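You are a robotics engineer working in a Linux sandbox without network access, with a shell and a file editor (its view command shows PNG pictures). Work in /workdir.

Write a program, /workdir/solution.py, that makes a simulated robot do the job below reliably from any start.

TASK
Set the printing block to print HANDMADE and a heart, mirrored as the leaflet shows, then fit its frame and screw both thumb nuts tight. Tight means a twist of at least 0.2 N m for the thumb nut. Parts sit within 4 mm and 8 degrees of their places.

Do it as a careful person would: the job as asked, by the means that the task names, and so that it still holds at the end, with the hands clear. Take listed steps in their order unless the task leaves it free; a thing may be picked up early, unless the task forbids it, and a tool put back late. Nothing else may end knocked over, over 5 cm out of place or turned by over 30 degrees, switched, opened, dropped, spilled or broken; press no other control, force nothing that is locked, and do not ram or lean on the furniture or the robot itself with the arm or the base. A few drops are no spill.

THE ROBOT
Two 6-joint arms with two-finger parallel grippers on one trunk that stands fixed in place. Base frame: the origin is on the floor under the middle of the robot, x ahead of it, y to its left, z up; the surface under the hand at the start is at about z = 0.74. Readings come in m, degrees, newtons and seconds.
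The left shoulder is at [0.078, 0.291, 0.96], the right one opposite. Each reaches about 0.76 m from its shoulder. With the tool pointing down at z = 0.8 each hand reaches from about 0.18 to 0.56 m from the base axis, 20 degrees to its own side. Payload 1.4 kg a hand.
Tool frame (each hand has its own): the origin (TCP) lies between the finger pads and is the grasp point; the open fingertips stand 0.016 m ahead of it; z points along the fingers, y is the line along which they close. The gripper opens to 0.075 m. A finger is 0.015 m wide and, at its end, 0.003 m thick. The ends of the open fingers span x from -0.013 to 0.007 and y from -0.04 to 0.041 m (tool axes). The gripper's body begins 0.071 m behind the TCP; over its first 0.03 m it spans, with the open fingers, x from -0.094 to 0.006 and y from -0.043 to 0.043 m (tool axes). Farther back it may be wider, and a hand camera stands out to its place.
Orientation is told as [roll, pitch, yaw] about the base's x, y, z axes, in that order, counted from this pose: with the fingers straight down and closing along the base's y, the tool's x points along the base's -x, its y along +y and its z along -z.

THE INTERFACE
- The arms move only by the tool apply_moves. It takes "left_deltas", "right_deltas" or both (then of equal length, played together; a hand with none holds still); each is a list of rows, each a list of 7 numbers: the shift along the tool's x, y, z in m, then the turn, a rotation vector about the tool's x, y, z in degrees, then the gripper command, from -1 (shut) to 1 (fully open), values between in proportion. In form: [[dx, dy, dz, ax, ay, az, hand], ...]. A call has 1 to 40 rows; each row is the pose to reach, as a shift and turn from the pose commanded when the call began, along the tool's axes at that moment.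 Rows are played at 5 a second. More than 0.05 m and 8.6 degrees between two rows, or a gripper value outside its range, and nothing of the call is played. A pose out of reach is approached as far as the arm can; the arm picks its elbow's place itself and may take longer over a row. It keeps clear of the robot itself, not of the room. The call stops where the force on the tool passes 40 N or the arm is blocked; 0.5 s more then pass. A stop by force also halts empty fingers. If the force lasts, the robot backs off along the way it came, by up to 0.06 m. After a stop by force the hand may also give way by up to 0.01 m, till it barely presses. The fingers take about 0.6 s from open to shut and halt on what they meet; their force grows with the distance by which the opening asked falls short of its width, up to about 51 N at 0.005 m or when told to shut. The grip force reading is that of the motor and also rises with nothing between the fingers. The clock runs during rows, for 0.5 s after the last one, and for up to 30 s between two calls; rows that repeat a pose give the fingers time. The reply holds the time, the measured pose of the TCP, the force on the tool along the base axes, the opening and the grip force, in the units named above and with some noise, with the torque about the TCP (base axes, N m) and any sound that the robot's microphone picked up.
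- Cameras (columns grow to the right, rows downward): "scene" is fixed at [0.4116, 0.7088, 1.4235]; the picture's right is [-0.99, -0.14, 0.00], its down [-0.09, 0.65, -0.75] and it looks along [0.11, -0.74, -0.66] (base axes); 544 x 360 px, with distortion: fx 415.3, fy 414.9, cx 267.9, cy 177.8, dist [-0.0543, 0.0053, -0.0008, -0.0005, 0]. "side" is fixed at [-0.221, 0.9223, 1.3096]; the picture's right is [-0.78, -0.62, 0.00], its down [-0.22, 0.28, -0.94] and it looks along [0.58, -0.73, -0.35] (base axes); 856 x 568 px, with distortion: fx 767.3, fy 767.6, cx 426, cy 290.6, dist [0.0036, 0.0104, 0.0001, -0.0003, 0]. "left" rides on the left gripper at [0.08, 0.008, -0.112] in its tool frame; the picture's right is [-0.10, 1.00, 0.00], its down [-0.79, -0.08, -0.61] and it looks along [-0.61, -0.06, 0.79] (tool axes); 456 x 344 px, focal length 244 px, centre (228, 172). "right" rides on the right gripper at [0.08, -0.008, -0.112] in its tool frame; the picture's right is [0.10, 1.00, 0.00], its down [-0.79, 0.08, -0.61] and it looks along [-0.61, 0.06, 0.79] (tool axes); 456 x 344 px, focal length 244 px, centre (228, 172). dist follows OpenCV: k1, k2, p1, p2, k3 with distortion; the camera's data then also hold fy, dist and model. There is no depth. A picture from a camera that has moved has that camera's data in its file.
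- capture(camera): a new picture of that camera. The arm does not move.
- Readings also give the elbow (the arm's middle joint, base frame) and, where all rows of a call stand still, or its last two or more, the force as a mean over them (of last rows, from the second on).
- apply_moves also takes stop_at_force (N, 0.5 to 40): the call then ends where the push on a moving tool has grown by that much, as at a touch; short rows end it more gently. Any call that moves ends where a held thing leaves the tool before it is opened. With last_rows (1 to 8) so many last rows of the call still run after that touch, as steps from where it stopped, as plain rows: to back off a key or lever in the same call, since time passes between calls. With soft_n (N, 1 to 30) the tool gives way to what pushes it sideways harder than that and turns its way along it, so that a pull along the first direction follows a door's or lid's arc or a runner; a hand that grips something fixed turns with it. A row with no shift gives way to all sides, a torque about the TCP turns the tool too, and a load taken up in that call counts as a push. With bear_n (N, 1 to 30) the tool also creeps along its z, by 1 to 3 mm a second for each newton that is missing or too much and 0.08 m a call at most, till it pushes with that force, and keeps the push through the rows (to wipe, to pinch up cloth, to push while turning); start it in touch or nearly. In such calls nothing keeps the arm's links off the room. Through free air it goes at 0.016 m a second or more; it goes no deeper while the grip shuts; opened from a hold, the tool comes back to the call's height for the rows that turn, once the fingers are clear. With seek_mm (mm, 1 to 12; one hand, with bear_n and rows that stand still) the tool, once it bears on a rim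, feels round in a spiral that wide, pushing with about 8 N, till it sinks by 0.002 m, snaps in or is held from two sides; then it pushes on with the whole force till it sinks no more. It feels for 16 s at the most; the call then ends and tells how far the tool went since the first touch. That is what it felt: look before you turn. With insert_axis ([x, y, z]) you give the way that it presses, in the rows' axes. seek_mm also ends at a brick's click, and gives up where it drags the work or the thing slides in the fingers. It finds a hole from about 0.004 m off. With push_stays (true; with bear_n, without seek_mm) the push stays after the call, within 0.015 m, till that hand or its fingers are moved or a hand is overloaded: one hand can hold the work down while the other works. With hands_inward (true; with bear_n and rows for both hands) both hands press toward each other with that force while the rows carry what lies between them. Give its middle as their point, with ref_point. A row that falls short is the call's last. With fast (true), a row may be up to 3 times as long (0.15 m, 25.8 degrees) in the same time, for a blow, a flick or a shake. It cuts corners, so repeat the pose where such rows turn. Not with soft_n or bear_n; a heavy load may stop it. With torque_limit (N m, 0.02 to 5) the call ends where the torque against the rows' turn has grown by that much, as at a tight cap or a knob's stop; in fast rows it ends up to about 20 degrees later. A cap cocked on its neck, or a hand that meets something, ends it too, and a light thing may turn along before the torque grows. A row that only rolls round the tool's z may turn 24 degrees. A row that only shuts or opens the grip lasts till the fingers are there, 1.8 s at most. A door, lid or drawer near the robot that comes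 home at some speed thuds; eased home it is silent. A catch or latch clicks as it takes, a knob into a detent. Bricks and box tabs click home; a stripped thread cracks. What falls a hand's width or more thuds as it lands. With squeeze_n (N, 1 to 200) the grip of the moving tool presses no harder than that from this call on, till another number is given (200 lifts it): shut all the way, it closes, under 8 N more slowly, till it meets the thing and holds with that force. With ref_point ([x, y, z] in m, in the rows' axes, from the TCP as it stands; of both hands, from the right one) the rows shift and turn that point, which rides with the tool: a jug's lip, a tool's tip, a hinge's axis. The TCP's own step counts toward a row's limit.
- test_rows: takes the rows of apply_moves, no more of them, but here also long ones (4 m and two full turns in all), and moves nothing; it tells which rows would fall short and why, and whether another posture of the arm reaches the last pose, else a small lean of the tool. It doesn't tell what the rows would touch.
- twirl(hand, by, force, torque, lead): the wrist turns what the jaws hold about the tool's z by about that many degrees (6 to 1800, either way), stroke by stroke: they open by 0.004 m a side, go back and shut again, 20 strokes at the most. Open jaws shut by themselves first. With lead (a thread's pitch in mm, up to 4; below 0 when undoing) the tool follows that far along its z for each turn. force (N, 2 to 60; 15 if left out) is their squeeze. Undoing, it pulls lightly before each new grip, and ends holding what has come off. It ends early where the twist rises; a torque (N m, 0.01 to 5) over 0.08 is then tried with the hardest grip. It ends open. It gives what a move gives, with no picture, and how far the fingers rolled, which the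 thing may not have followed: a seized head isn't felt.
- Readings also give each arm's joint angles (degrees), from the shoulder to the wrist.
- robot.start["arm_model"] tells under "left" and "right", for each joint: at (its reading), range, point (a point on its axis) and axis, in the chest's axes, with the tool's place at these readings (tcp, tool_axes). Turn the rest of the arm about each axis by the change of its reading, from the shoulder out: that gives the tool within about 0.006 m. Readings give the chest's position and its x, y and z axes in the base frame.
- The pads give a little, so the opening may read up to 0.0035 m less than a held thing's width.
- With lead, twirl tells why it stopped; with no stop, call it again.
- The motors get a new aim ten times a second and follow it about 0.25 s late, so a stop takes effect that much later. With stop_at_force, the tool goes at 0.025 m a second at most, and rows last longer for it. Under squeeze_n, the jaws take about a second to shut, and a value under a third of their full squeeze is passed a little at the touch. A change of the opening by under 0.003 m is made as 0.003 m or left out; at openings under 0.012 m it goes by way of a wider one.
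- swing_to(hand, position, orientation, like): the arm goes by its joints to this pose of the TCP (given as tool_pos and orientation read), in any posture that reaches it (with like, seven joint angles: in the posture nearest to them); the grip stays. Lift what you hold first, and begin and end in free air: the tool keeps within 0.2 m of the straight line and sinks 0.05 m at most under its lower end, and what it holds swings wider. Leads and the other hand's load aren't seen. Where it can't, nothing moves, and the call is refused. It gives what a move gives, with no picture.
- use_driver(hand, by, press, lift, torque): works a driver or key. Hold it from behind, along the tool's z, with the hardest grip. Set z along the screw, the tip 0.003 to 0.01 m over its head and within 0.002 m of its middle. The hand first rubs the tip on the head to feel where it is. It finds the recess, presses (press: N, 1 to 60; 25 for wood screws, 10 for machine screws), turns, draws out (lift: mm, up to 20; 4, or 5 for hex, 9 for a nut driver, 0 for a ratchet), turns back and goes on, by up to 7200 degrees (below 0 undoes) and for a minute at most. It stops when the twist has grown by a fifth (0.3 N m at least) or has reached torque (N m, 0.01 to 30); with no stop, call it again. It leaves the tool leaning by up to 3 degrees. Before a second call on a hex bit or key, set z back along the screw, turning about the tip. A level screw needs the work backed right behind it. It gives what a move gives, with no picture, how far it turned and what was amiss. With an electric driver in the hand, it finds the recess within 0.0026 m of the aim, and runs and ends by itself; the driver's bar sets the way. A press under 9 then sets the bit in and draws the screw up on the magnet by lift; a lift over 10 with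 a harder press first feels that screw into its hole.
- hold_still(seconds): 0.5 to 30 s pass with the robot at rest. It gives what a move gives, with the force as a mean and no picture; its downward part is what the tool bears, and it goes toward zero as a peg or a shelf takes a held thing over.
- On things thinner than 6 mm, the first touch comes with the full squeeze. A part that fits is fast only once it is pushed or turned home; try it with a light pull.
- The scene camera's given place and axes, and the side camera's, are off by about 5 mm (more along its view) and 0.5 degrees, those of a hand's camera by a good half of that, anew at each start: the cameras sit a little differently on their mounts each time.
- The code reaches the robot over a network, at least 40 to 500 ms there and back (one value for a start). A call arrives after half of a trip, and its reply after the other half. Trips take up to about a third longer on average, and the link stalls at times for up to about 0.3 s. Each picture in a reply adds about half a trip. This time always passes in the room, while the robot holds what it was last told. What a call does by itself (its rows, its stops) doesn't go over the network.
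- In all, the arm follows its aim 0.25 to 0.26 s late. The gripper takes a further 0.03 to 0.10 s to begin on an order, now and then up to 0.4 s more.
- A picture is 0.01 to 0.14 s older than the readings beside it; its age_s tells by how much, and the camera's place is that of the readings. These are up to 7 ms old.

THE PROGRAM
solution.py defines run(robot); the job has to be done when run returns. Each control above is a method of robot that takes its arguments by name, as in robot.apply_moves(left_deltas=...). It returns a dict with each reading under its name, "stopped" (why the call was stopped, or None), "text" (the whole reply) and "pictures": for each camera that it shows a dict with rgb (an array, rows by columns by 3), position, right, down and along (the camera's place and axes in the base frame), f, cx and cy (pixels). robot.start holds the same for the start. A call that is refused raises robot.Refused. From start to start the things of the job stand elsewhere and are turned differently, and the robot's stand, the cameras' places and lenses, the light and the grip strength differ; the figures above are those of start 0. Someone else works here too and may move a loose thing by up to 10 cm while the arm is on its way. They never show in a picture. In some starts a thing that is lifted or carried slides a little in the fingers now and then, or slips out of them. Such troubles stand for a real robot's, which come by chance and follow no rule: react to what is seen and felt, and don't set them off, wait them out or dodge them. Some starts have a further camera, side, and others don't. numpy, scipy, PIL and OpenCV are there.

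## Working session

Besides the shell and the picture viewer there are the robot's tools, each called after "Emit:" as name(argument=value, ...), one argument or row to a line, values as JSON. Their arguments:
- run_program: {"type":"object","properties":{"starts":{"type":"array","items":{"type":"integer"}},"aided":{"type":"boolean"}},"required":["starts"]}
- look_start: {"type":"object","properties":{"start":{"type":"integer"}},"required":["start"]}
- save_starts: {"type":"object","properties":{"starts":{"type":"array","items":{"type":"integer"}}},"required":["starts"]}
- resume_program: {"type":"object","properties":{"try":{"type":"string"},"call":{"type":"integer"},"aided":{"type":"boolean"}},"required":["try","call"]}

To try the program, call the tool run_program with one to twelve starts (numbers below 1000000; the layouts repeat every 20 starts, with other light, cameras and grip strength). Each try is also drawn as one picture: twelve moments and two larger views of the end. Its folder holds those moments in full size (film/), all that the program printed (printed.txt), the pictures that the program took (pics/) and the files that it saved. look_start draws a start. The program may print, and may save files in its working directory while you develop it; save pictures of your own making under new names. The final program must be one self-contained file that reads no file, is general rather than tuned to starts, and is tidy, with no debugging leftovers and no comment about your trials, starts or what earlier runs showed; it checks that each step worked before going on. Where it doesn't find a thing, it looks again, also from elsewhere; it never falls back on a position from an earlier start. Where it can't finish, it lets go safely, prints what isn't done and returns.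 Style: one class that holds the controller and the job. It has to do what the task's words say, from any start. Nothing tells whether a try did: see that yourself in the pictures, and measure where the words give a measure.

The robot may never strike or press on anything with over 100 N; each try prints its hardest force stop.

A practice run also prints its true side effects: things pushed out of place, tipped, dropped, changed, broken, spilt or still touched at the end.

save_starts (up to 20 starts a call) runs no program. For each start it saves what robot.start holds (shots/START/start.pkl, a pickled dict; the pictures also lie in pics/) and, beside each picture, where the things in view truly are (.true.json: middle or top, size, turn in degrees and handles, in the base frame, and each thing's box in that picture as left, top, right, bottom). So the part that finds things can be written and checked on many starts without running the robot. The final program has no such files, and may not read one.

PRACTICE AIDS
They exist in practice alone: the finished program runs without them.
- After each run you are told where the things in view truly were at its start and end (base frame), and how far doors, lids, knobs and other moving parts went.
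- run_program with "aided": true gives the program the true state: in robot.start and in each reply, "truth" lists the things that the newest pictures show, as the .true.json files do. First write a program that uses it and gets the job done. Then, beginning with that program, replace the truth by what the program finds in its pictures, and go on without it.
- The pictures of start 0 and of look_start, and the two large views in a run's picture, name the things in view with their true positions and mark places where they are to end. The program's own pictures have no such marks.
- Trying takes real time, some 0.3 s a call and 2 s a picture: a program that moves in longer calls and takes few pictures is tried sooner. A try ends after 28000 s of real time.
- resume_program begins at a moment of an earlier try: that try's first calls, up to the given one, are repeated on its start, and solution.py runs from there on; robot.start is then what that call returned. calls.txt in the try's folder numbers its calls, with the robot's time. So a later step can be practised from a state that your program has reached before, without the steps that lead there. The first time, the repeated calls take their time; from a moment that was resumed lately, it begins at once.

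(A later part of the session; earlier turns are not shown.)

Emit:
run_program(
  starts=[528,529,530,531,532,533,534,535],
  aided=true,
)

```text
start 528: the program ran to its end; ended at 703 s after 308 calls; force stops 0; side effects: none; picture: runs/062_start528/film.png
truly, at the start (base frame, m): type holder middle [0.488, 0.079, 0.768], turned -88.0 degrees; letter h block middle [0.575, -0.103, 0.766], turned -82.0 degrees; letter a block middle [0.488, 0.324, 0.766], turned -86.0 degrees; letter n block middle [0.56, 0.267, 0.766], turned -91.0 degrees; letter d block middle [0.42, 0.261, 0.766], turned -84.0 degrees; letter m block middle [0.505, -0.106, 0.766], turned -92.0 degrees; letter a block middle [0.508, -0.166, 0.766], turned -85.0 degrees; letter d block middle [0.578, -0.163, 0.766], turned 89.0 degrees; letter e block middle [0.436, -0.109, 0.766], turned 95.0 degrees; heart block middle [0.49, 0.264, 0.766], turned 92.0 degrees; locking frame middle [0.623, 0.084, 0.763], turned -88.0 degrees; thumb nut middle [0.413, 0.119, 0.754], turned -88.0 degrees; thumb nut middle [0.417, 0.032, 0.754], turned -88.0 degrees; letter t block middle [0.418, 0.321, 0.766], turned -94.0 degrees; letter k block middle [0.438, -0.169, 0.766], turned -88.0 degrees; letter l block middle [0.558, 0.327, 0.766], turned -83.0 degrees
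truly, at the end (base frame, m): type holder middle [0.488, 0.078, 0.768], turned -88.0 degrees; letter h block middle [0.49, 0.014, 0.778], turned -88.0 degrees; letter a block middle [0.49, 0.03, 0.778], turned -88.0 degrees; letter n block middle [0.489, 0.046, 0.778], turned -88.0 degrees; letter d block middle [0.488, 0.061, 0.778], turned -88.0 degrees; letter m block middle [0.488, 0.077, 0.778], turned -88.0 degrees; letter a block middle [0.487, 0.093, 0.778], turned -88.0 degrees; letter d block middle [0.486, 0.109, 0.778], turned -88.0 degrees; letter e block middle [0.486, 0.125, 0.778], turned -88.0 degrees; heart block middle [0.485, 0.14, 0.778], turned -88.0 degrees; locking frame middle [0.488, 0.079, 0.775], turned -88.0 degrees; thumb nut middle [0.413, 0.119, 0.754], turned -88.0 degrees; thumb nut middle [0.417, 0.032, 0.754], turned -88.0 degrees; letter t block middle [0.418, 0.321, 0.766], turned -94.0 degrees; letter k block middle [0.438, -0.169, 0.766], turned -88.0 degrees; letter l block middle [0.558, 0.327, 0.766], turned -83.0 degrees
An attempt to fit the frame failed: the left hand lost its part.
The printing block is set. Twist on the nuts: 0.00 and 0.00 N m.

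start 529: the program ran to its end; ended at 660 s after 277 calls; force stops 0; side effects: none; picture: runs/062_start529/film.png
truly, at the start (base frame, m): type holder middle [0.467, 0.084, 0.768], turned -90.0 degrees; letter h block middle [0.548, -0.101, 0.766], turned -84.0 degrees; letter a block middle [0.477, 0.329, 0.766], turned -88.0 degrees; letter n block middle [0.547, 0.269, 0.766], turned -93.0 degrees; letter d block middle [0.407, 0.269, 0.766], turned -86.0 degrees; letter m block middle [0.478, -0.101, 0.766], turned -94.0 degrees; letter a block middle [0.478, -0.161, 0.766], turned -87.0 degrees; letter d block middle [0.548, -0.161, 0.766], turned 87.0 degrees; letter e block middle [0.408, -0.101, 0.766], turned 93.0 degrees; heart block middle [0.477, 0.269, 0.766], turned 90.0 degrees; locking frame middle [0.602, 0.084, 0.763], turned -90.0 degrees; thumb nut middle [0.394, 0.128, 0.754], turned -90.0 degrees; thumb nut middle [0.394, 0.04, 0.754], turned -90.0 degrees; letter t block middle [0.407, 0.329, 0.766], turned -96.0 degrees; letter l block middle [0.547, 0.329, 0.766], turned -85.0 degrees; printing project board middle [0.512, 0.084, 0.751], turned -90.0 degrees
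truly, at the end (base frame, m): type holder middle [0.467, 0.084, 0.768], turned -90.0 degrees; letter h block middle [0.467, 0.019, 0.778], turned -90.0 degrees; letter a block middle [0.467, 0.035, 0.778], turned -90.0 degrees; letter n block middle [0.467, 0.051, 0.778], turned -90.0 degrees; letter d block middle [0.467, 0.067, 0.778], turned -90.0 degrees; letter m block middle [0.467, 0.082, 0.778], turned -90.0 degrees; letter a block middle [0.467, 0.098, 0.778], turned -90.0 degrees; letter d block middle [0.467, 0.114, 0.778], turned -90.0 degrees; letter e block middle [0.467, 0.13, 0.778], turned -90.0 degrees; heart block middle [0.467, 0.146, 0.778], turned -90.0 degrees; locking frame middle [0.467, 0.083, 0.775], turned -90.0 degrees; thumb nut middle [0.394, 0.128, 0.754], turned -90.0 degrees; thumb nut middle [0.394, 0.04, 0.754], turned -90.0 degrees; letter t block middle [0.407, 0.329, 0.766], turned -96.0 degrees; letter k block middle [0.408, -0.161, 0.766], turned -90.0 degrees; letter l block middle [0.547, 0.329, 0.766], turned -85.0 degrees
An attempt to fit the frame failed: the left hand lost its part.
An attempt to fit the frame failed: the frame can't be gripped where it seems to lie.
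The printing block is set. Twist on the nuts: 0.00 and 0.00 N m.

start 530: the program ran to its end; ended at 852 s after 428 calls; force stops 0; side effects: none; picture: runs/062_start530/film.png
truly, at the start (base frame, m): type holder middle [0.478, 0.086, 0.768], turned -90.0 degrees; letter h block middle [0.558, -0.099, 0.766], turned -84.0 degrees; letter a block middle [0.488, 0.331, 0.766], turned -88.0 degrees; letter n block middle [0.558, 0.271, 0.766], turned -93.0 degrees; letter d block middle [0.418, 0.271, 0.766], turned -86.0 degrees; letter m block middle [0.488, -0.099, 0.766], turned -94.0 degrees; letter a block middle [0.488, -0.159, 0.766], turned -87.0 degrees; letter d block middle [0.558, -0.159, 0.766], turned 87.0 degrees; letter e block middle [0.418, -0.099, 0.766], turned 93.0 degrees; heart block middle [0.488, 0.271, 0.766], turned 90.0 degrees; locking frame middle [0.613, 0.086, 0.763], turned -90.0 degrees; thumb nut middle [0.405, 0.13, 0.754], turned -90.0 degrees; thumb nut middle [0.405, 0.042, 0.754], turned -90.0 degrees; letter t block middle [0.418, 0.331, 0.766], turned -96.0 degrees; letter l block middle [0.558, 0.331, 0.766], turned -85.0 degrees; printing project board middle [0.523, 0.086, 0.751], turned -90.0 degrees
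truly, at the end (base frame, m): type holder middle [0.477, 0.085, 0.768], turned -90.0 degrees; letter h block middle [0.477, 0.021, 0.778], turned -90.0 degrees; letter a block middle [0.477, 0.037, 0.778], turned -90.0 degrees; letter n block middle [0.477, 0.053, 0.778], turned -90.0 degrees; letter d block middle [0.477, 0.069, 0.778], turned -90.0 degrees; letter m block middle [0.477, 0.084, 0.778], turned -90.0 degrees; letter a block middle [0.477, 0.1, 0.778], turned -90.0 degrees; letter d block middle [0.477, 0.116, 0.778], turned -90.0 degrees; letter e block middle [0.477, 0.132, 0.778], turned -90.0 degrees; heart block middle [0.477, 0.148, 0.778], turned -90.0 degrees; locking frame middle [0.477, 0.085, 0.775], turned -90.0 degrees; thumb nut middle [0.405, 0.13, 0.754], turned -90.0 degrees; thumb nut middle [0.405, 0.042, 0.754], turned -90.0 degrees; letter t block middle [0.418, 0.331, 0.766], turned -96.0 degrees; letter k block middle [0.418, -0.159, 0.766], turned -90.0 degrees; letter l block middle [0.558, 0.331, 0.766], turned -85.0 degrees
An attempt to fit the frame failed: the left hand lost its part.
An attempt to fit the frame failed: the frame can't be gripped where it seems to lie.
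The printing block is set. Twist on the nuts: 0.00 and 0.00 N m.

start 531: the program ran to its end; ended at 651 s after 265 calls; force stops 0; side effects: none; picture: runs/062_start531/film.png
truly, at the start (base frame, m): type holder middle [0.469, 0.071, 0.768], turned -88.0 degrees; letter h block middle [0.557, -0.111, 0.766], turned -82.0 degrees; letter a block middle [0.47, 0.316, 0.766], turned -86.0 degrees; letter n block middle [0.542, 0.259, 0.766], turned -91.0 degrees; letter d block middle [0.402, 0.253, 0.766], turned -84.0 degrees; letter m block middle [0.487, -0.114, 0.766], turned -92.0 degrees; letter a block middle [0.489, -0.174, 0.766], turned -85.0 degrees; letter d block middle [0.559, -0.171, 0.766], turned 89.0 degrees; letter e block middle [0.417, -0.116, 0.766], turned 95.0 degrees; heart block middle [0.472, 0.256, 0.766], turned 92.0 degrees; locking frame middle [0.604, 0.076, 0.763], turned -88.0 degrees; thumb nut middle [0.395, 0.112, 0.754], turned -88.0 degrees; thumb nut middle [0.398, 0.024, 0.754], turned -88.0 degrees; letter t block middle [0.4, 0.313, 0.766], turned -94.0 degrees; letter k block middle [0.419, -0.176, 0.766], turned -88.0 degrees; letter l block middle [0.539, 0.319, 0.766], turned -83.0 degrees
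truly, at the end (base frame, m): type holder middle [0.469, 0.071, 0.768], turned -88.0 degrees; letter h block middle [0.472, 0.006, 0.778], turned -88.0 degrees; letter a block middle [0.471, 0.022, 0.778], turned -88.0 degrees; letter n block middle [0.471, 0.038, 0.778], turned -88.0 degrees; letter d block middle [0.47, 0.054, 0.778], turned -88.0 degrees; letter m block middle [0.469, 0.069, 0.778], turned -88.0 degrees; letter a block middle [0.469, 0.085, 0.778], turned -88.0 degrees; letter d block middle [0.468, 0.101, 0.778], turned -88.0 degrees; letter e block middle [0.467, 0.117, 0.778], turned -88.0 degrees; heart block middle [0.467, 0.133, 0.778], turned -88.0 degrees; locking frame middle [0.469, 0.071, 0.775], turned -88.0 degrees; thumb nut middle [0.395, 0.112, 0.754], turned -88.0 degrees; thumb nut middle [0.398, 0.024, 0.754], turned -88.0 degrees; letter t block middle [0.4, 0.313, 0.766], turned -94.0 degrees; letter k block middle [0.419, -0.176, 0.766], turned -88.0 degrees; letter l block middle [0.539, 0.319, 0.766], turned -83.0 degrees
An attempt to set the M in place 5 failed: the fingers would catch the next block.
An attempt to fit the frame failed: the left hand lost its part.
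The printing block is set. Twist on the nuts: 0.00 and 0.00 N m.

start 532: the program ran to its end; ended at 662 s after 310 calls; force stops 0; side effects: none; picture: runs/062_start532/film.png
truly, at the start (base frame, m): type holder middle [0.471, 0.06, 0.768], turned -91.0 degrees; letter h block middle [0.549, -0.126, 0.766], turned -85.0 degrees; letter a block middle [0.485, 0.305, 0.766], turned -89.0 degrees; letter n block middle [0.554, 0.244, 0.766], turned -94.0 degrees; letter d block middle [0.414, 0.246, 0.766], turned -87.0 degrees; letter m block middle [0.479, -0.125, 0.766], turned -95.0 degrees; letter a block middle [0.478, -0.185, 0.766], turned -88.0 degrees; letter d block middle [0.548, -0.186, 0.766], turned 86.0 degrees; letter e block middle [0.409, -0.124, 0.766], turned 92.0 degrees; heart block middle [0.484, 0.245, 0.766], turned 89.0 degrees; locking frame middle [0.606, 0.058, 0.763], turned -91.0 degrees; thumb nut middle [0.399, 0.105, 0.754], turned -91.0 degrees; thumb nut middle [0.398, 0.017, 0.754], turned -91.0 degrees; letter t block middle [0.415, 0.306, 0.766], turned -97.0 degrees; letter l block middle [0.555, 0.304, 0.766], turned -86.0 degrees; printing project board middle [0.516, 0.059, 0.751], turned -91.0 degrees
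truly, at the end (base frame, m): type holder middle [0.471, 0.059, 0.768], turned -91.0 degrees; letter h block middle [0.47, -0.005, 0.778], turned -91.0 degrees; letter a block middle [0.47, 0.011, 0.778], turned -91.0 degrees; letter n block middle [0.471, 0.026, 0.778], turned -91.0 degrees; letter d block middle [0.471, 0.042, 0.778], turned -91.0 degrees; letter m block middle [0.471, 0.058, 0.778], turned -91.0 degrees; letter a block middle [0.471, 0.074, 0.778], turned -90.0 degrees; letter d block middle [0.471, 0.09, 0.778], turned -91.0 degrees; letter e block middle [0.471, 0.106, 0.778], turned -91.0 degrees; heart block middle [0.471, 0.122, 0.778], turned -91.0 degrees; locking frame middle [0.471, 0.059, 0.775], turned -91.0 degrees; thumb nut middle [0.399, 0.105, 0.754], turned -91.0 degrees; thumb nut middle [0.398, 0.017, 0.754], turned -91.0 degrees; letter t block middle [0.415, 0.306, 0.766], turned -97.0 degrees; letter k block middle [0.408, -0.184, 0.766], turned -91.0 degrees; letter l block middle [0.555, 0.304, 0.766], turned -86.0 degrees
An attempt to fit the frame failed: the left hand lost its part.
An attempt to fit the frame failed: the frame is not seen where it should be.
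The printing block is set. Twist on the nuts: 0.00 and 0.00 N m.

start 533: the program ran to its end; ended at 558 s after 246 calls; force stops 0; side effects: none; picture: runs/062_start533/film.png
truly, at the start (base frame, m): type holder middle [0.467, 0.038, 0.768], turned -92.0 degrees; letter h block middle [0.542, -0.15, 0.766], turned -86.0 degrees; letter a block middle [0.484, 0.282, 0.766], turned -90.0 degrees; letter n block middle [0.552, 0.22, 0.766], turned -95.0 degrees; letter d block middle [0.413, 0.224, 0.766], turned -88.0 degrees; letter m block middle [0.472, -0.148, 0.766], turned -96.0 degrees; letter a block middle [0.47, -0.208, 0.766], turned -89.0 degrees; letter d block middle [0.54, -0.21, 0.766], turned 85.0 degrees; letter e block middle [0.402, -0.146, 0.766], turned 91.0 degrees; heart block middle [0.483, 0.222, 0.766], turned 88.0 degrees; locking frame middle [0.602, 0.034, 0.763], turned -92.0 degrees; thumb nut middle [0.395, 0.084, 0.754], turned -92.0 degrees; thumb nut middle [0.393, -0.004, 0.754], turned -92.0 degrees; letter k block middle [0.4, -0.206, 0.766], turned -92.0 degrees; letter t block middle [0.414, 0.284, 0.766], turned -98.0 degrees
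truly, at the end (base frame, m): type holder middle [0.466, 0.038, 0.768], turned -92.0 degrees; letter h block middle [0.464, -0.027, 0.778], turned -92.0 degrees; letter a block middle [0.465, -0.011, 0.778], turned -92.0 degrees; letter n block middle [0.465, 0.005, 0.778], turned -92.0 degrees; letter d block middle [0.466, 0.021, 0.778], turned -92.0 degrees; letter m block middle [0.466, 0.037, 0.778], turned -92.0 degrees; letter a block middle [0.466, 0.052, 0.778], turned -92.0 degrees; letter d block middle [0.467, 0.068, 0.778], turned -92.0 degrees; letter e block middle [0.467, 0.084, 0.778], turned -92.0 degrees; heart block middle [0.468, 0.1, 0.778], turned -92.0 degrees; locking frame middle [0.466, 0.037, 0.775], turned -92.0 degrees; thumb nut middle [0.395, 0.084, 0.754], turned -92.0 degrees; thumb nut middle [0.393, -0.004, 0.754], turned -92.0 degrees; letter t block middle [0.414, 0.284, 0.766], turned -98.0 degrees; letter k block middle [0.4, -0.206, 0.766], turned -92.0 degrees; letter l block middle [0.554, 0.28, 0.766], turned -87.0 degrees
An attempt to fit the frame failed: the left hand lost its part.
An attempt to fit the frame failed: the frame can't be gripped where it seems to lie.
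The printing block is set. Twist on the nuts: 0.00 and 0.00 N m.

start 534: the program ran to its end; ended at 681 s after 268 calls; force stops 0; side effects: none; picture: runs/062_start534/film.png
truly, at the start (base frame, m): type holder middle [0.471, 0.066, 0.768], turned -91.0 degrees; letter h block middle [0.546, -0.12, 0.766], turned -85.0 degrees; letter a block middle [0.487, 0.311, 0.766], turned -89.0 degrees; letter n block middle [0.555, 0.249, 0.766], turned -94.0 degrees; letter d block middle [0.415, 0.253, 0.766], turned -87.0 degrees; letter m block middle [0.476, -0.119, 0.766], turned -95.0 degrees; letter a block middle [0.475, -0.179, 0.766], turned -88.0 degrees; letter d block middle [0.545, -0.18, 0.766], turned 86.0 degrees; letter e block middle [0.406, -0.117, 0.766], turned 92.0 degrees; heart block middle [0.485, 0.251, 0.766], turned 89.0 degrees; locking frame middle [0.606, 0.063, 0.763], turned -91.0 degrees; thumb nut middle [0.399, 0.112, 0.754], turned -91.0 degrees; thumb nut middle [0.397, 0.024, 0.754], turned -91.0 degrees; letter t block middle [0.417, 0.313, 0.766], turned -97.0 degrees; letter k block middle [0.405, -0.177, 0.766], turned -91.0 degrees; printing project board middle [0.516, 0.065, 0.751], turned -91.0 degrees
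truly, at the end (base frame, m): type holder middle [0.471, 0.066, 0.768], turned -92.0 degrees; letter h block middle [0.469, 0.002, 0.778], turned -92.0 degrees; letter a block middle [0.469, 0.018, 0.778], turned -92.0 degrees; letter n block middle [0.47, 0.033, 0.778], turned -92.0 degrees; letter d block middle [0.47, 0.049, 0.778], turned -92.0 degrees; letter m block middle [0.471, 0.065, 0.778], turned -92.0 degrees; letter a block middle [0.471, 0.081, 0.778], turned -92.0 degrees; letter d block middle [0.472, 0.097, 0.778], turned -92.0 degrees; letter e block middle [0.472, 0.112, 0.778], turned -92.0 degrees; heart block middle [0.473, 0.129, 0.778], turned -92.0 degrees; locking frame middle [0.471, 0.066, 0.775], turned -92.0 degrees; thumb nut middle [0.399, 0.112, 0.754], turned -91.0 degrees; thumb nut middle [0.397, 0.024, 0.754], turned -91.0 degrees; letter t block middle [0.417, 0.313, 0.766], turned -97.0 degrees; letter k block middle [0.405, -0.177, 0.766], turned -91.0 degrees; letter l block middle [0.557, 0.309, 0.766], turned -86.0 degrees
An attempt to fit the frame failed: the left hand lost its part.
The printing block is set. Twist on the nuts: 0.00 and 0.00 N m.

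start 535: the program ran to its end; ended at 724 s after 281 calls; force stops 0; side effects: none; picture: runs/062_start535/film.png
truly, at the start (base frame, m): type holder middle [0.47, 0.083, 0.768], turned -87.0 degrees; letter h block middle [0.56, -0.097, 0.766], turned -81.0 degrees; letter a block middle [0.465, 0.328, 0.766], turned -85.0 degrees; letter n block middle [0.538, 0.272, 0.766], turned -90.0 degrees; letter d block middle [0.399, 0.264, 0.766], turned -83.0 degrees; letter m block middle [0.491, -0.101, 0.766], turned -91.0 degrees; letter a block middle [0.494, -0.161, 0.766], turned -84.0 degrees; letter d block middle [0.564, -0.157, 0.766], turned 90.0 degrees; letter e block middle [0.421, -0.105, 0.766], turned 96.0 degrees; heart block middle [0.468, 0.268, 0.766], turned 93.0 degrees; locking frame middle [0.604, 0.091, 0.763], turned -87.0 degrees; thumb nut middle [0.394, 0.123, 0.754], turned -87.0 degrees; thumb nut middle [0.399, 0.035, 0.754], turned -87.0 degrees; letter t block middle [0.395, 0.324, 0.766], turned -93.0 degrees; printing project board middle [0.514, 0.086, 0.751], turned -87.0 degrees; letter l block middle [0.535, 0.332, 0.766], turned -82.0 degrees
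truly, at the end (base frame, m): type holder middle [0.469, 0.083, 0.768], turned -87.0 degrees; letter h block middle [0.472, 0.018, 0.778], turned -87.0 degrees; letter a block middle [0.471, 0.034, 0.778], turned -87.0 degrees; letter n block middle [0.471, 0.05, 0.778], turned -87.0 degrees; letter d block middle [0.47, 0.066, 0.778], turned -87.0 degrees; letter m block middle [0.469, 0.082, 0.778], turned -87.0 degrees; letter a block middle [0.468, 0.097, 0.778], turned -87.0 degrees; letter d block middle [0.467, 0.113, 0.778], turned -87.0 degrees; letter e block middle [0.466, 0.129, 0.778], turned -87.0 degrees; heart block middle [0.465, 0.145, 0.778], turned -87.0 degrees; locking frame middle [0.469, 0.083, 0.775], turned -87.0 degrees; thumb nut middle [0.394, 0.123, 0.754], turned -87.0 degrees; thumb nut middle [0.399, 0.035, 0.754], turned -87.0 degrees; letter t block middle [0.395, 0.324, 0.766], turned -93.0 degrees; letter l block middle [0.535, 0.332, 0.766], turned -82.0 degrees; letter k block middle [0.424, -0.165, 0.766], turned -87.0 degrees
An attempt to fit the frame failed: the left hand lost its part.
An attempt to fit the frame failed: the frame can't be gripped where it seems to lie.
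The printing block is set. Twist on the nuts: 0.00 and 0.00 N m.
```

```bash
cd /workdir && for s in 528 529 530 531 532 533 534 535; do echo == $s; grep -A400 DROP runs/062_start$s/trace.txt | grep "DROP\|AT frame\|TROUBLE the frame" | cut -c1-130 | head -5; done; grep -c WATCH runs/062_start5*/trace.txt | tr '\n' ' '; echo; grep "WATCH\|PLAN frame" runs/062_start530/trace.txt | cut -c1-175 | head -24
```

```text
== 528
244 DROP at 0.04
252 AT frame [77.  -0.9  0.  -0.   0.  -0.5] ('true', array([76.06,  0.03,  3.  ]), 180, -88.0)
== 529
217 DROP at 0.046
225 AT frame [45.7  1.1  9.5  0.2 35.9  0.2] ('true', array([47.  ,  0.14, 15.  ]), 36, -90.0)
231 TROUBLE the frame can't be gripped where it seems to lie
236 AT frame [70.1 -0.5  0.  -0.   0.  -1. ] ('true', array([70.  , -0.87,  3.  ]), 0, -91.0)
== 530
215 DROP at 0.034
236 AT frame [36.5  5.4 14.8  0.3 53.2  0.6] ('true', array([37.99,  1.34, 19.  ]), 51, -90.0)
242 TROUBLE the frame can't be gripped where it seems to lie
247 AT frame [68.9 -0.2 -0.   0.   0.  -0.8] ('true', array([68.  ,  0.58,  3.  ]), 0, -91.0)
== 531
221 DROP at 0.028
227 AT frame [73.8 12.5  0.5 -1.5  2.3  0.6] ('true', array([74.53, 10.81,  3.  ]), 180, -87.0)
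== 532
213 DROP at 0.125
218 AT frame [131.7  -6.1   6.8   0.    2.5  -0.7] ('true', array([122.02,  -2.05,  17.  ]), 5, -92.0)
221 TROUBLE the frame is not seen where it should be
224 AT frame [127.2  -0.4  13.1   0.2  11.1  -0.5] ('true', array([122.02,  -2.11,  17.  ]), 5, -92.0)
== 533
175 DROP at 0.04
183 AT frame [45.2 -1.3  9.1  0.1 35.6  0.1] ('true', array([46.1 , -3.92, 15.  ]), 36, -92.0)
189 TROUBLE the frame can't be gripped where it seems to lie
194 AT frame [69.7 -4.2 -0.  -0.   0.  -1. ] ('true', array([70.15, -5.32,  3.  ]), 0, -93.0)
== 534
220 DROP at 0.09
225 AT frame [ 89.9  -4.6   8.8   0.2 -16.5  -0.7] ('true', array([87.17, -2.67, 12.  ]), 24, -93.0)
== 535
222 DROP at 0.046
230 AT frame [46.4 -0.2 12.8  0.4 35.   0.1] ('true', array([48.09,  0.51, 15.  ]), 35, -87.0)
236 TROUBLE the frame can't be gripped where it seems to lie
241 AT frame [70.2 -0.5  0.  -0.   0.  -0.9] ('true', array([69.11,  0.36,  3.  ]), 0, -88.0)
runs/062_start528/trace.txt:10 runs/062_start529/trace.txt:6 runs/062_start530/trace.txt:48 runs/062_start531/trace.txt:5 runs/062_start532/trace.txt:19 runs/062_start533/trace.txt:9 runs/062_start534/trace.txt:5 runs/062_start535/trace.txt:6 
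208 PLAN frame None left psi -93 slant 41 tilt 8 cost 0.53 None 0.2s
247 PLAN frame None left psi -91 slant 40 tilt -0 cost 1.40 None 1.5s
259 WATCH [-2.2  0.9 60.2  0.8  0.1  0.4] -> [-2.2  0.5 60.   1.1 -0.2  0.4] 56 0.92 ('true', array([-3.  , -0.03, 63.  ]), 1, -90.0)
263 WATCH [-0.5 -0.5 47.8  0.3  0.3  0.4] -> [-0.4  0.1 47.7  0.2  0.   0.5] 64 0.99 ('true', array([-1.  , -0.01, 51.  ]), 1, -90.0)
267 WATCH [-0.9 -0.8 48.2  0.2 -0.  -0.2] -> [-0.3 -0.1 47.7  0.2 -0.2 -0.1] 65 1.0 ('true', array([-0.99, -1.01, 51.  ]), 1, -90.0)
270 WATCH [ 0.3 -3.1 40.9 -0.6 -0.2 -0.2] -> [ 0.5 -3.1 42.2 -1.4 -0.2 -0.2] 65 0.94 ('true', array([ 0.03, -4.  , 45.  ]), 2, -90.0)
274 WATCH [-0.7 -1.9 48.7 -0.2  0.1  0. ] -> [-1.6 -2.5 48.2 -0.2  0.4 -0.1] 62 0.98 ('true', array([-1.97, -3.02, 51.  ]), 1, -90.0)
277 WATCH [-1.8 -4.5 44.8 -1.2  0.8 -0. ] -> [-0.3 -3.3 46.   0.5  0.5  0.1] 61 0.97 ('true', array([-0.96, -4.01, 49.  ]), 1, -90.0)
280 WATCH [ 0.1 -1.6 48.2  0.  -0.1 -0.2] -> [-1.4 -2.2 47.4  0.4  0.1 -0.2] 61 0.97 ('true', array([-1.97, -3.02, 50.  ]), 1, -90.0)
283 WATCH [-0.8 -1.2 48.   0.1  0.2  0.1] -> [-0.9 -1.1 47.7  0.2  0.2 -0. ] 62 0.99 ('true', array([-0.98, -2.01, 50.  ]), 1, -90.0)
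286 WATCH [-0.9 -2.8 42.3 -0.5 -0.1 -0.1] -> [ 0.2 -1.9 42.9  2.1 -0.3 -0.1] 67 0.96 ('true', array([-0.97, -3.01, 46.  ]), 2, -90.0)
289 WATCH [-0.1 -0.8 47.9  0.2  0.  -0.2] -> [-0.9 -1.3 47.4  0.6  0.1 -0. ] 62 0.98 ('true', array([-0.98, -2.01, 50.  ]), 1, -90.0)
292 WATCH [-0.9 -4.5 41.9 -0.9  0.  -0.2] -> [ 0.1 -3.8 42.8  2.1 -0.3 -0.2] 65 0.95 ('true', array([-0.96, -4.01, 46.  ]), 2, -90.0)
297 WATCH [ 0.1 -1.7 48.2 -0.  -0.   0. ] -> [-0.9 -2.5 47.7  0.3  0.1 -0.1] 60 0.98 ('true', array([-0.97, -3.01, 50.  ]), 1, -90.0)
301 WATCH [-1.2 -0.8 48.4 -0.1  0.1 -0. ] -> [-1.4 -1.1 48.2  0.   0.1 -0. ] 62 0.98 ('true', array([-1.98, -2.02, 51.  ]), 1, -90.0)
304 WATCH [ 0.3 -2.1 41.4 -0.4 -0.  -0.1] -> [ 1.  -2.2 41.6  1.   0.2 -0.6] 69 0.93 ('true', array([ 0.03, -3.  , 45.  ]), 1, -90.0)
307 WATCH [-0.3 -1.5 48.6  0.2  0.1  0. ] -> [-1.  -1.8 48.3  0.5  0.1  0.1] 61 0.97 ('true', array([-1.97, -3.02, 51.  ]), 1, -90.0)
310 WATCH [ 0.2 -2.6 41.3 -0.5  0.   0.1] -> [ 0.9 -2.6 41.3  0.5  0.1 -0.3] 73 0.96 ('true', array([ 0.03, -3.  , 45.  ]), 1, -90.0)
313 WATCH [-0.6 -0.5 47.7  0.2  0.1 -0. ] -> [-0.9 -0.1 47.   0.5  0.1 -0.1] 62 0.87 ('true', array([-1.99, -1.02, 51.  ]), 1, -90.0)
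317 WATCH [ 0.3 -2.  48.6  0.   0.   0.1] -> [ 0.8 -1.4 48.3  0.   0.   0.2] 61 0.86 ('true', array([ 0.02, -2.  , 52.  ]), 1, -89.0)
320 WATCH [ 0.8 -3.7 42.9 -1.  -0.2 -0. ] -> [ 1.2 -4.4 43.5 -0.3 -0.2 -0.2] 65 0.97 ('true', array([ 0.04, -5.  , 47.  ]), 1, -90.0)
323 WATCH [ 0.1 -1.5 49.5 -0.2  0.4  0.1] -> [-0.6 -1.5 48.9  0.1  0.4  0.2] 67 0.96 ('true', array([-1.98, -2.02, 53.  ]), 1, -89.0)
326 WATCH [ 0.4 -4.  41.7 -1.1 -0.4 -0.4] -> [ 1.1 -5.1 41.8  0.1 -0.3 -0.9] 71 0.93 ('true', array([ 0.03, -4.  , 46.  ]), 2, -90.0)
329 WATCH [-0.3 -1.9 49.  -0.2 -0.2 -0.3] -> [-0.6 -1.4 48.2  0.3 -0.2 -0.3] 64 0.86 ('true', array([-1.99, -1.02, 52.  ]), 2, -89.0)
```

```bash
cd /workdir && grep "WATCH" runs/062_start530/trace.txt | sed -n '23,48p' | sed 's/WATCH.*-> //; s/(.true., array//' | cut -c1-100; echo; grep "WATCH" runs/062_start532/trace.txt | sed 's/WATCH.*-> //; s/(.true., array//' | cut -c1-100; for f in runs/0{34,35,41,57,58,60,61}_*/trace.txt; do grep -c WATCH $f; done | sort -n | tr '\n' ' '
```

```text
332 [ 1.5 -3.6 43.2 -0.7 -0.4 -0.2] 61 0.98 ([ 0.03, -3.  , 48.  ]), 1, -89.0)
337 [-1.7 -2.2 48.9 -0.2  0.1 -0.1] 58 0.87 ([-3.98, -2.03, 53.  ]), 1, -89.0)
340 [ 1.6 -4.  43.6 -0.8 -0.6 -0.5] 63 0.95 ([-0.97, -4.01, 48.  ]), 1, -90.0)
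343 [-0.4 -1.7 48.  -0.1 -0.2 -0.3] 66 0.87 ([-1.98, -2.02, 53.  ]), 1, -89.0)
346 [ 1.3 -2.3 41.6 -0.  -0.5 -0.1] 62 0.93 ([ 0.03, -3.  , 46.  ]), 1, -89.0)
349 [-1.3 -1.5 48.3  0.1 -0.4 -0.1] 59 0.87 ([-2.98, -2.03, 53.  ]), 1, -89.0)
352 [ 1.5 -2.5 41.5  0.7 -0.6 -0.3] 67 0.95 ([ 0.03, -3.  , 46.  ]), 2, -89.0)
356 [ 0.6  0.9 47.2  0.7  0.2  0.5] 66 0.87 ([-1.  , -0.01, 52.  ]), 2, -89.0)
360 [-0.7 -0.9 48.1  0.5 -0.2  0.3] 64 0.87 ([-2.98, -2.02, 53.  ]), 2, -89.0)
363 [ 0.7 -4.8 42.   0.1 -0.5 -0.6] 73 0.95 ([-0.96, -5.01, 47.  ]), 2, -90.0)
366 [-0.1 -1.8 48.2  0.3 -0.4 -0.4] 64 0.85 ([-1.98, -2.02, 53.  ]), 2, -90.0)
369 [ 0.9 -2.8 41.8 -0.2 -0.3 -0.6] 69 0.92 ([-0.97, -3.01, 47.  ]), 2, -90.0)
372 [-0.7 -1.7 47.6  0.1  0.3 -0.1] 60 0.87 ([-2.98, -2.03, 53.  ]), 2, -89.0)
375 [ 2.1 -3.5 43.9 -1.2 -0.7 -0.2] 65 0.96 ([ 0.03, -4.  , 49.  ]), 0, -89.0)
380 [-0.1 -1.4 48.7 -0.3 -0.3 -0.3] 67 0.87 ([-1.99, -1.02, 54.  ]), 1, -90.0)
383 [ 0.5 -3.4 42.8  0.1 -0.9 -0.3] 68 0.92 ([-0.96, -4.01, 47.  ]), 1, -90.0)
386 [-0.5 -1.1 47.8  0.5 -0.3  0. ] 62 0.97 ([-1.99, -1.02, 52.  ]), 1, -90.0)
389 [ 1.6 -1.8 41.8 -0.2 -0.4  0. ] 61 0.95 ([ 0.02, -2.  , 46.  ]), 1, -90.0)
393 [-0.7 -0.7 47.7  0.2  0.2  0.1] 65 0.86 ([-1.99, -1.02, 52.  ]), 1, -90.0)
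396 [ 2.3 -2.6 44.  -0.4 -0.4 -0.3] 65 0.98 ([ 1.02, -1.99, 48.  ]), 1, -90.0)
400 [-1.6 -1.8 47.5  0.3  0.6  0.1] 59 0.94 ([-2.98, -2.03, 52.  ]), 2, -89.0)
403 [ 0.6 -4.4 45.   0.2  0.4 -0.5] 60 0.97 ([-0.97, -4.01, 49.  ]), 2, -90.0)
406 [-0.7 -1.3 49.3  1.9  0.3  0.3] 62 0.97 ([-1.98, -2.02, 53.  ]), 3, -89.0)
409 [ 3.1 -1.8 39.8  0.3 -0.4 -0.4] 55 0.9 ([ 1.02, -1.99, 45.  ]), 2, -90.0)
412 [ 0.2  0.9 40.3  0.2 -0.6 -0.2] 59 0.88 ([-2.  , -0.02, 46.  ]), 2, -90.0)
415 [ 2.   0.8 31.4  0.6 -0.1 -0.3] 49 0.88 ([ 0., -0., 38.]), 3, -90.0)

235 [-5.3  0.8 62.6  0.1 -1.2  0.2] 56 0.73 ([-4.01,  1.97, 63.  ]), 4, -90.0)
240 [ 0.3 -2.8 49.4 -0.4 -0.5 -0. ] 63 0.87 ([ 2.01, -1.99, 49.  ]), 4, -90.0)
243 [ 1.1  0.5 48.1  0.1 -0.9  0.4] 60 0.98 ([ 1.99,  1.01, 49.  ]), 3, -90.0)
248 [-0.5  0.5 47.   0.3 -0.5  0.1] 58 0.99 ([-0.01,  1.  , 49.  ]), 2, -90.0)
251 [-0.6 -3.2 40.4 -0.3 -0.8 -0.4] 56 1.0 ([-0.97, -4.01, 43.  ]), 2, -91.0)
254 [-0.1 -1.2 40.9 -0.1 -0.9 -0.2] 60 0.99 ([-0.98, -2.01, 44.  ]), 1, -91.0)
257 [ 0.4 -0.2 40.8  0.1 -0.2 -0. ] 63 0.96 ([ 0.01, -1.  , 44.  ]), 0, -91.0)
260 [ 1.1  0.  37.1 -1.   0.3  0.4] 58 0.96 ([-0.,  0., 40.]), 1, -90.0)
263 [-0.8 -1.  40.8  0.4  0.1  0.3] 58 0.98 ([-0.99, -2.01, 44.  ]), 0, -90.0)
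266 [ 0.6 -0.2 37.  -1.2  0.3  0.1] 56 0.97 ([ 0.01, -1.  , 40.  ]), 1, -90.0)
270 [-1.1 -0.2 40.8  0.4  0.2  0.1] 64 0.97 ([-1.  , -0.01, 44.  ]), 1, -90.0)
275 [-0.4  0.5 41.6 -0.2  0.2 -0.1] 56 0.98 ([-0.01,  1.  , 45.  ]), 1, -91.0)
278 [ 0.5  0.1 37.4 -0.2 -0.   0.1] 52 0.98 ([ 1.  ,  0.01, 40.  ]), 0, -91.0)
281 [-0.5  0.4 40.8 -0.2  0.3  0.1] 57 0.98 ([-0.01,  1.  , 44.  ]), 1, -90.0)
284 [ 0.7  0.3 37.1 -0.1  0.1  0.3] 52 0.96 ([ 1.  ,  0.01, 40.  ]), 1, -90.0)
288 [-0.4  0.8 40.2  0.1  0.2 -0.3] 60 0.97 ([-0.01,  1.  , 43.  ]), 1, -91.0)
291 [ 1.3 -0.4 37.6 -0.5 -0.1  0.4] 56 0.97 ([ 1.  ,  0.01, 40.  ]), 1, -90.0)
294 [-0.4  1.1 39.1  0.1  0.2  0.2] 64 0.94 ([-0.01,  1.  , 42.  ]), 0, -90.0)
297 [ 0.8  0.6 37.1 -0.  -0.3  0.1] 52 0.98 ([ 0.99,  1.01, 40.  ]), 0, -90.0)
0 5 5 5 5 5 5 5 5 5 5 6 6 6 6 6 6 6 6 6 6 6 6 7 7 7 7 7 8 8 8 8 8 9 9 9 9 9 9 9 10 10 12 13 13 14 15 15 17 
```

```bash
cd /workdir && ls && ls src && wc -l src/*.py && cat build.py
```

```text
an.py
b1.py
b2.py
b3.py
b4.py
b5.py
build.py
crop.py
dev.py
ed.py
ex2.py
ex3.py
exlib.py
fake.py
hk.py
kin.py
mont.py
pics
res.py
runs
shots
solution.py
solution_v10_tidy.py
solution_v11_tidy.py
solution_v12_tidy.py
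solution_v9_tidy.py
src
src_v1
src_v10
src_v11
src_v12
src_v13a
src_v2
src_v3
src_v4
src_v5
src_v6
src_v7
src_v8
src_v9
src_v9b
start0
t1.py
t10.py
t11.py
t12.py
t13.py
t14.py
t15.py
t16.py
t17.py
t18.py
t19.py
t2.py
t20.py
t21.py
t22.py
t23.py
t24.py
t25.py
t26.py
t27.py
t28.py
t29.py
t3.py
t30.py
t31.py
t32.py
t33.py
t4.py
t40.py
t41.py
t42.py
t43.py
t437.py
t44.py
t45.py
t5.py
t502.py
t524.py
t6.py
t7.py
t8.py
t9.py
tfr.py
tfr2.py
tmp
tr.py
tv.py
x1.py
x2.py
x3.py
xd.py
xdrop.py
xoff.py
xs.py
xt.py
p0_head.py
p1_geom.py
p2_vision.py
p3_search.py
p4_arms.py
p5_look.py
p6_plan.py
p7_hand.py
p8_job.py
    20 src/p0_head.py
   317 src/p1_geom.py
   193 src/p2_vision.py
   193 src/p3_search.py
   211 src/p4_arms.py
   314 src/p5_look.py
   141 src/p6_plan.py
    88 src/p7_hand.py
   493 src/p8_job.py
  1970 total
"""build.py [extra files]: joins src/p*.py into solution.py (one class); extra files are appended as they are."""
import sys,glob,re
out=''; first=True
for f in sorted(glob.glob('/workdir/src/p*.py')):
    s=open(f).read()
    m=re.match(r'class \w+:\n',s)
    if m:
        s=s[m.end():]
        if first: s='class PrintingBlockSetter:\n    """Holds the map of the kit, the two arms and the job."""\n\n'+s; first=False
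    out+=s
for f in sys.argv[1:]: out+='\n\n'+open(f).read()
open('/workdir/solution.py','w').write(out.rstrip()+'\n')
```

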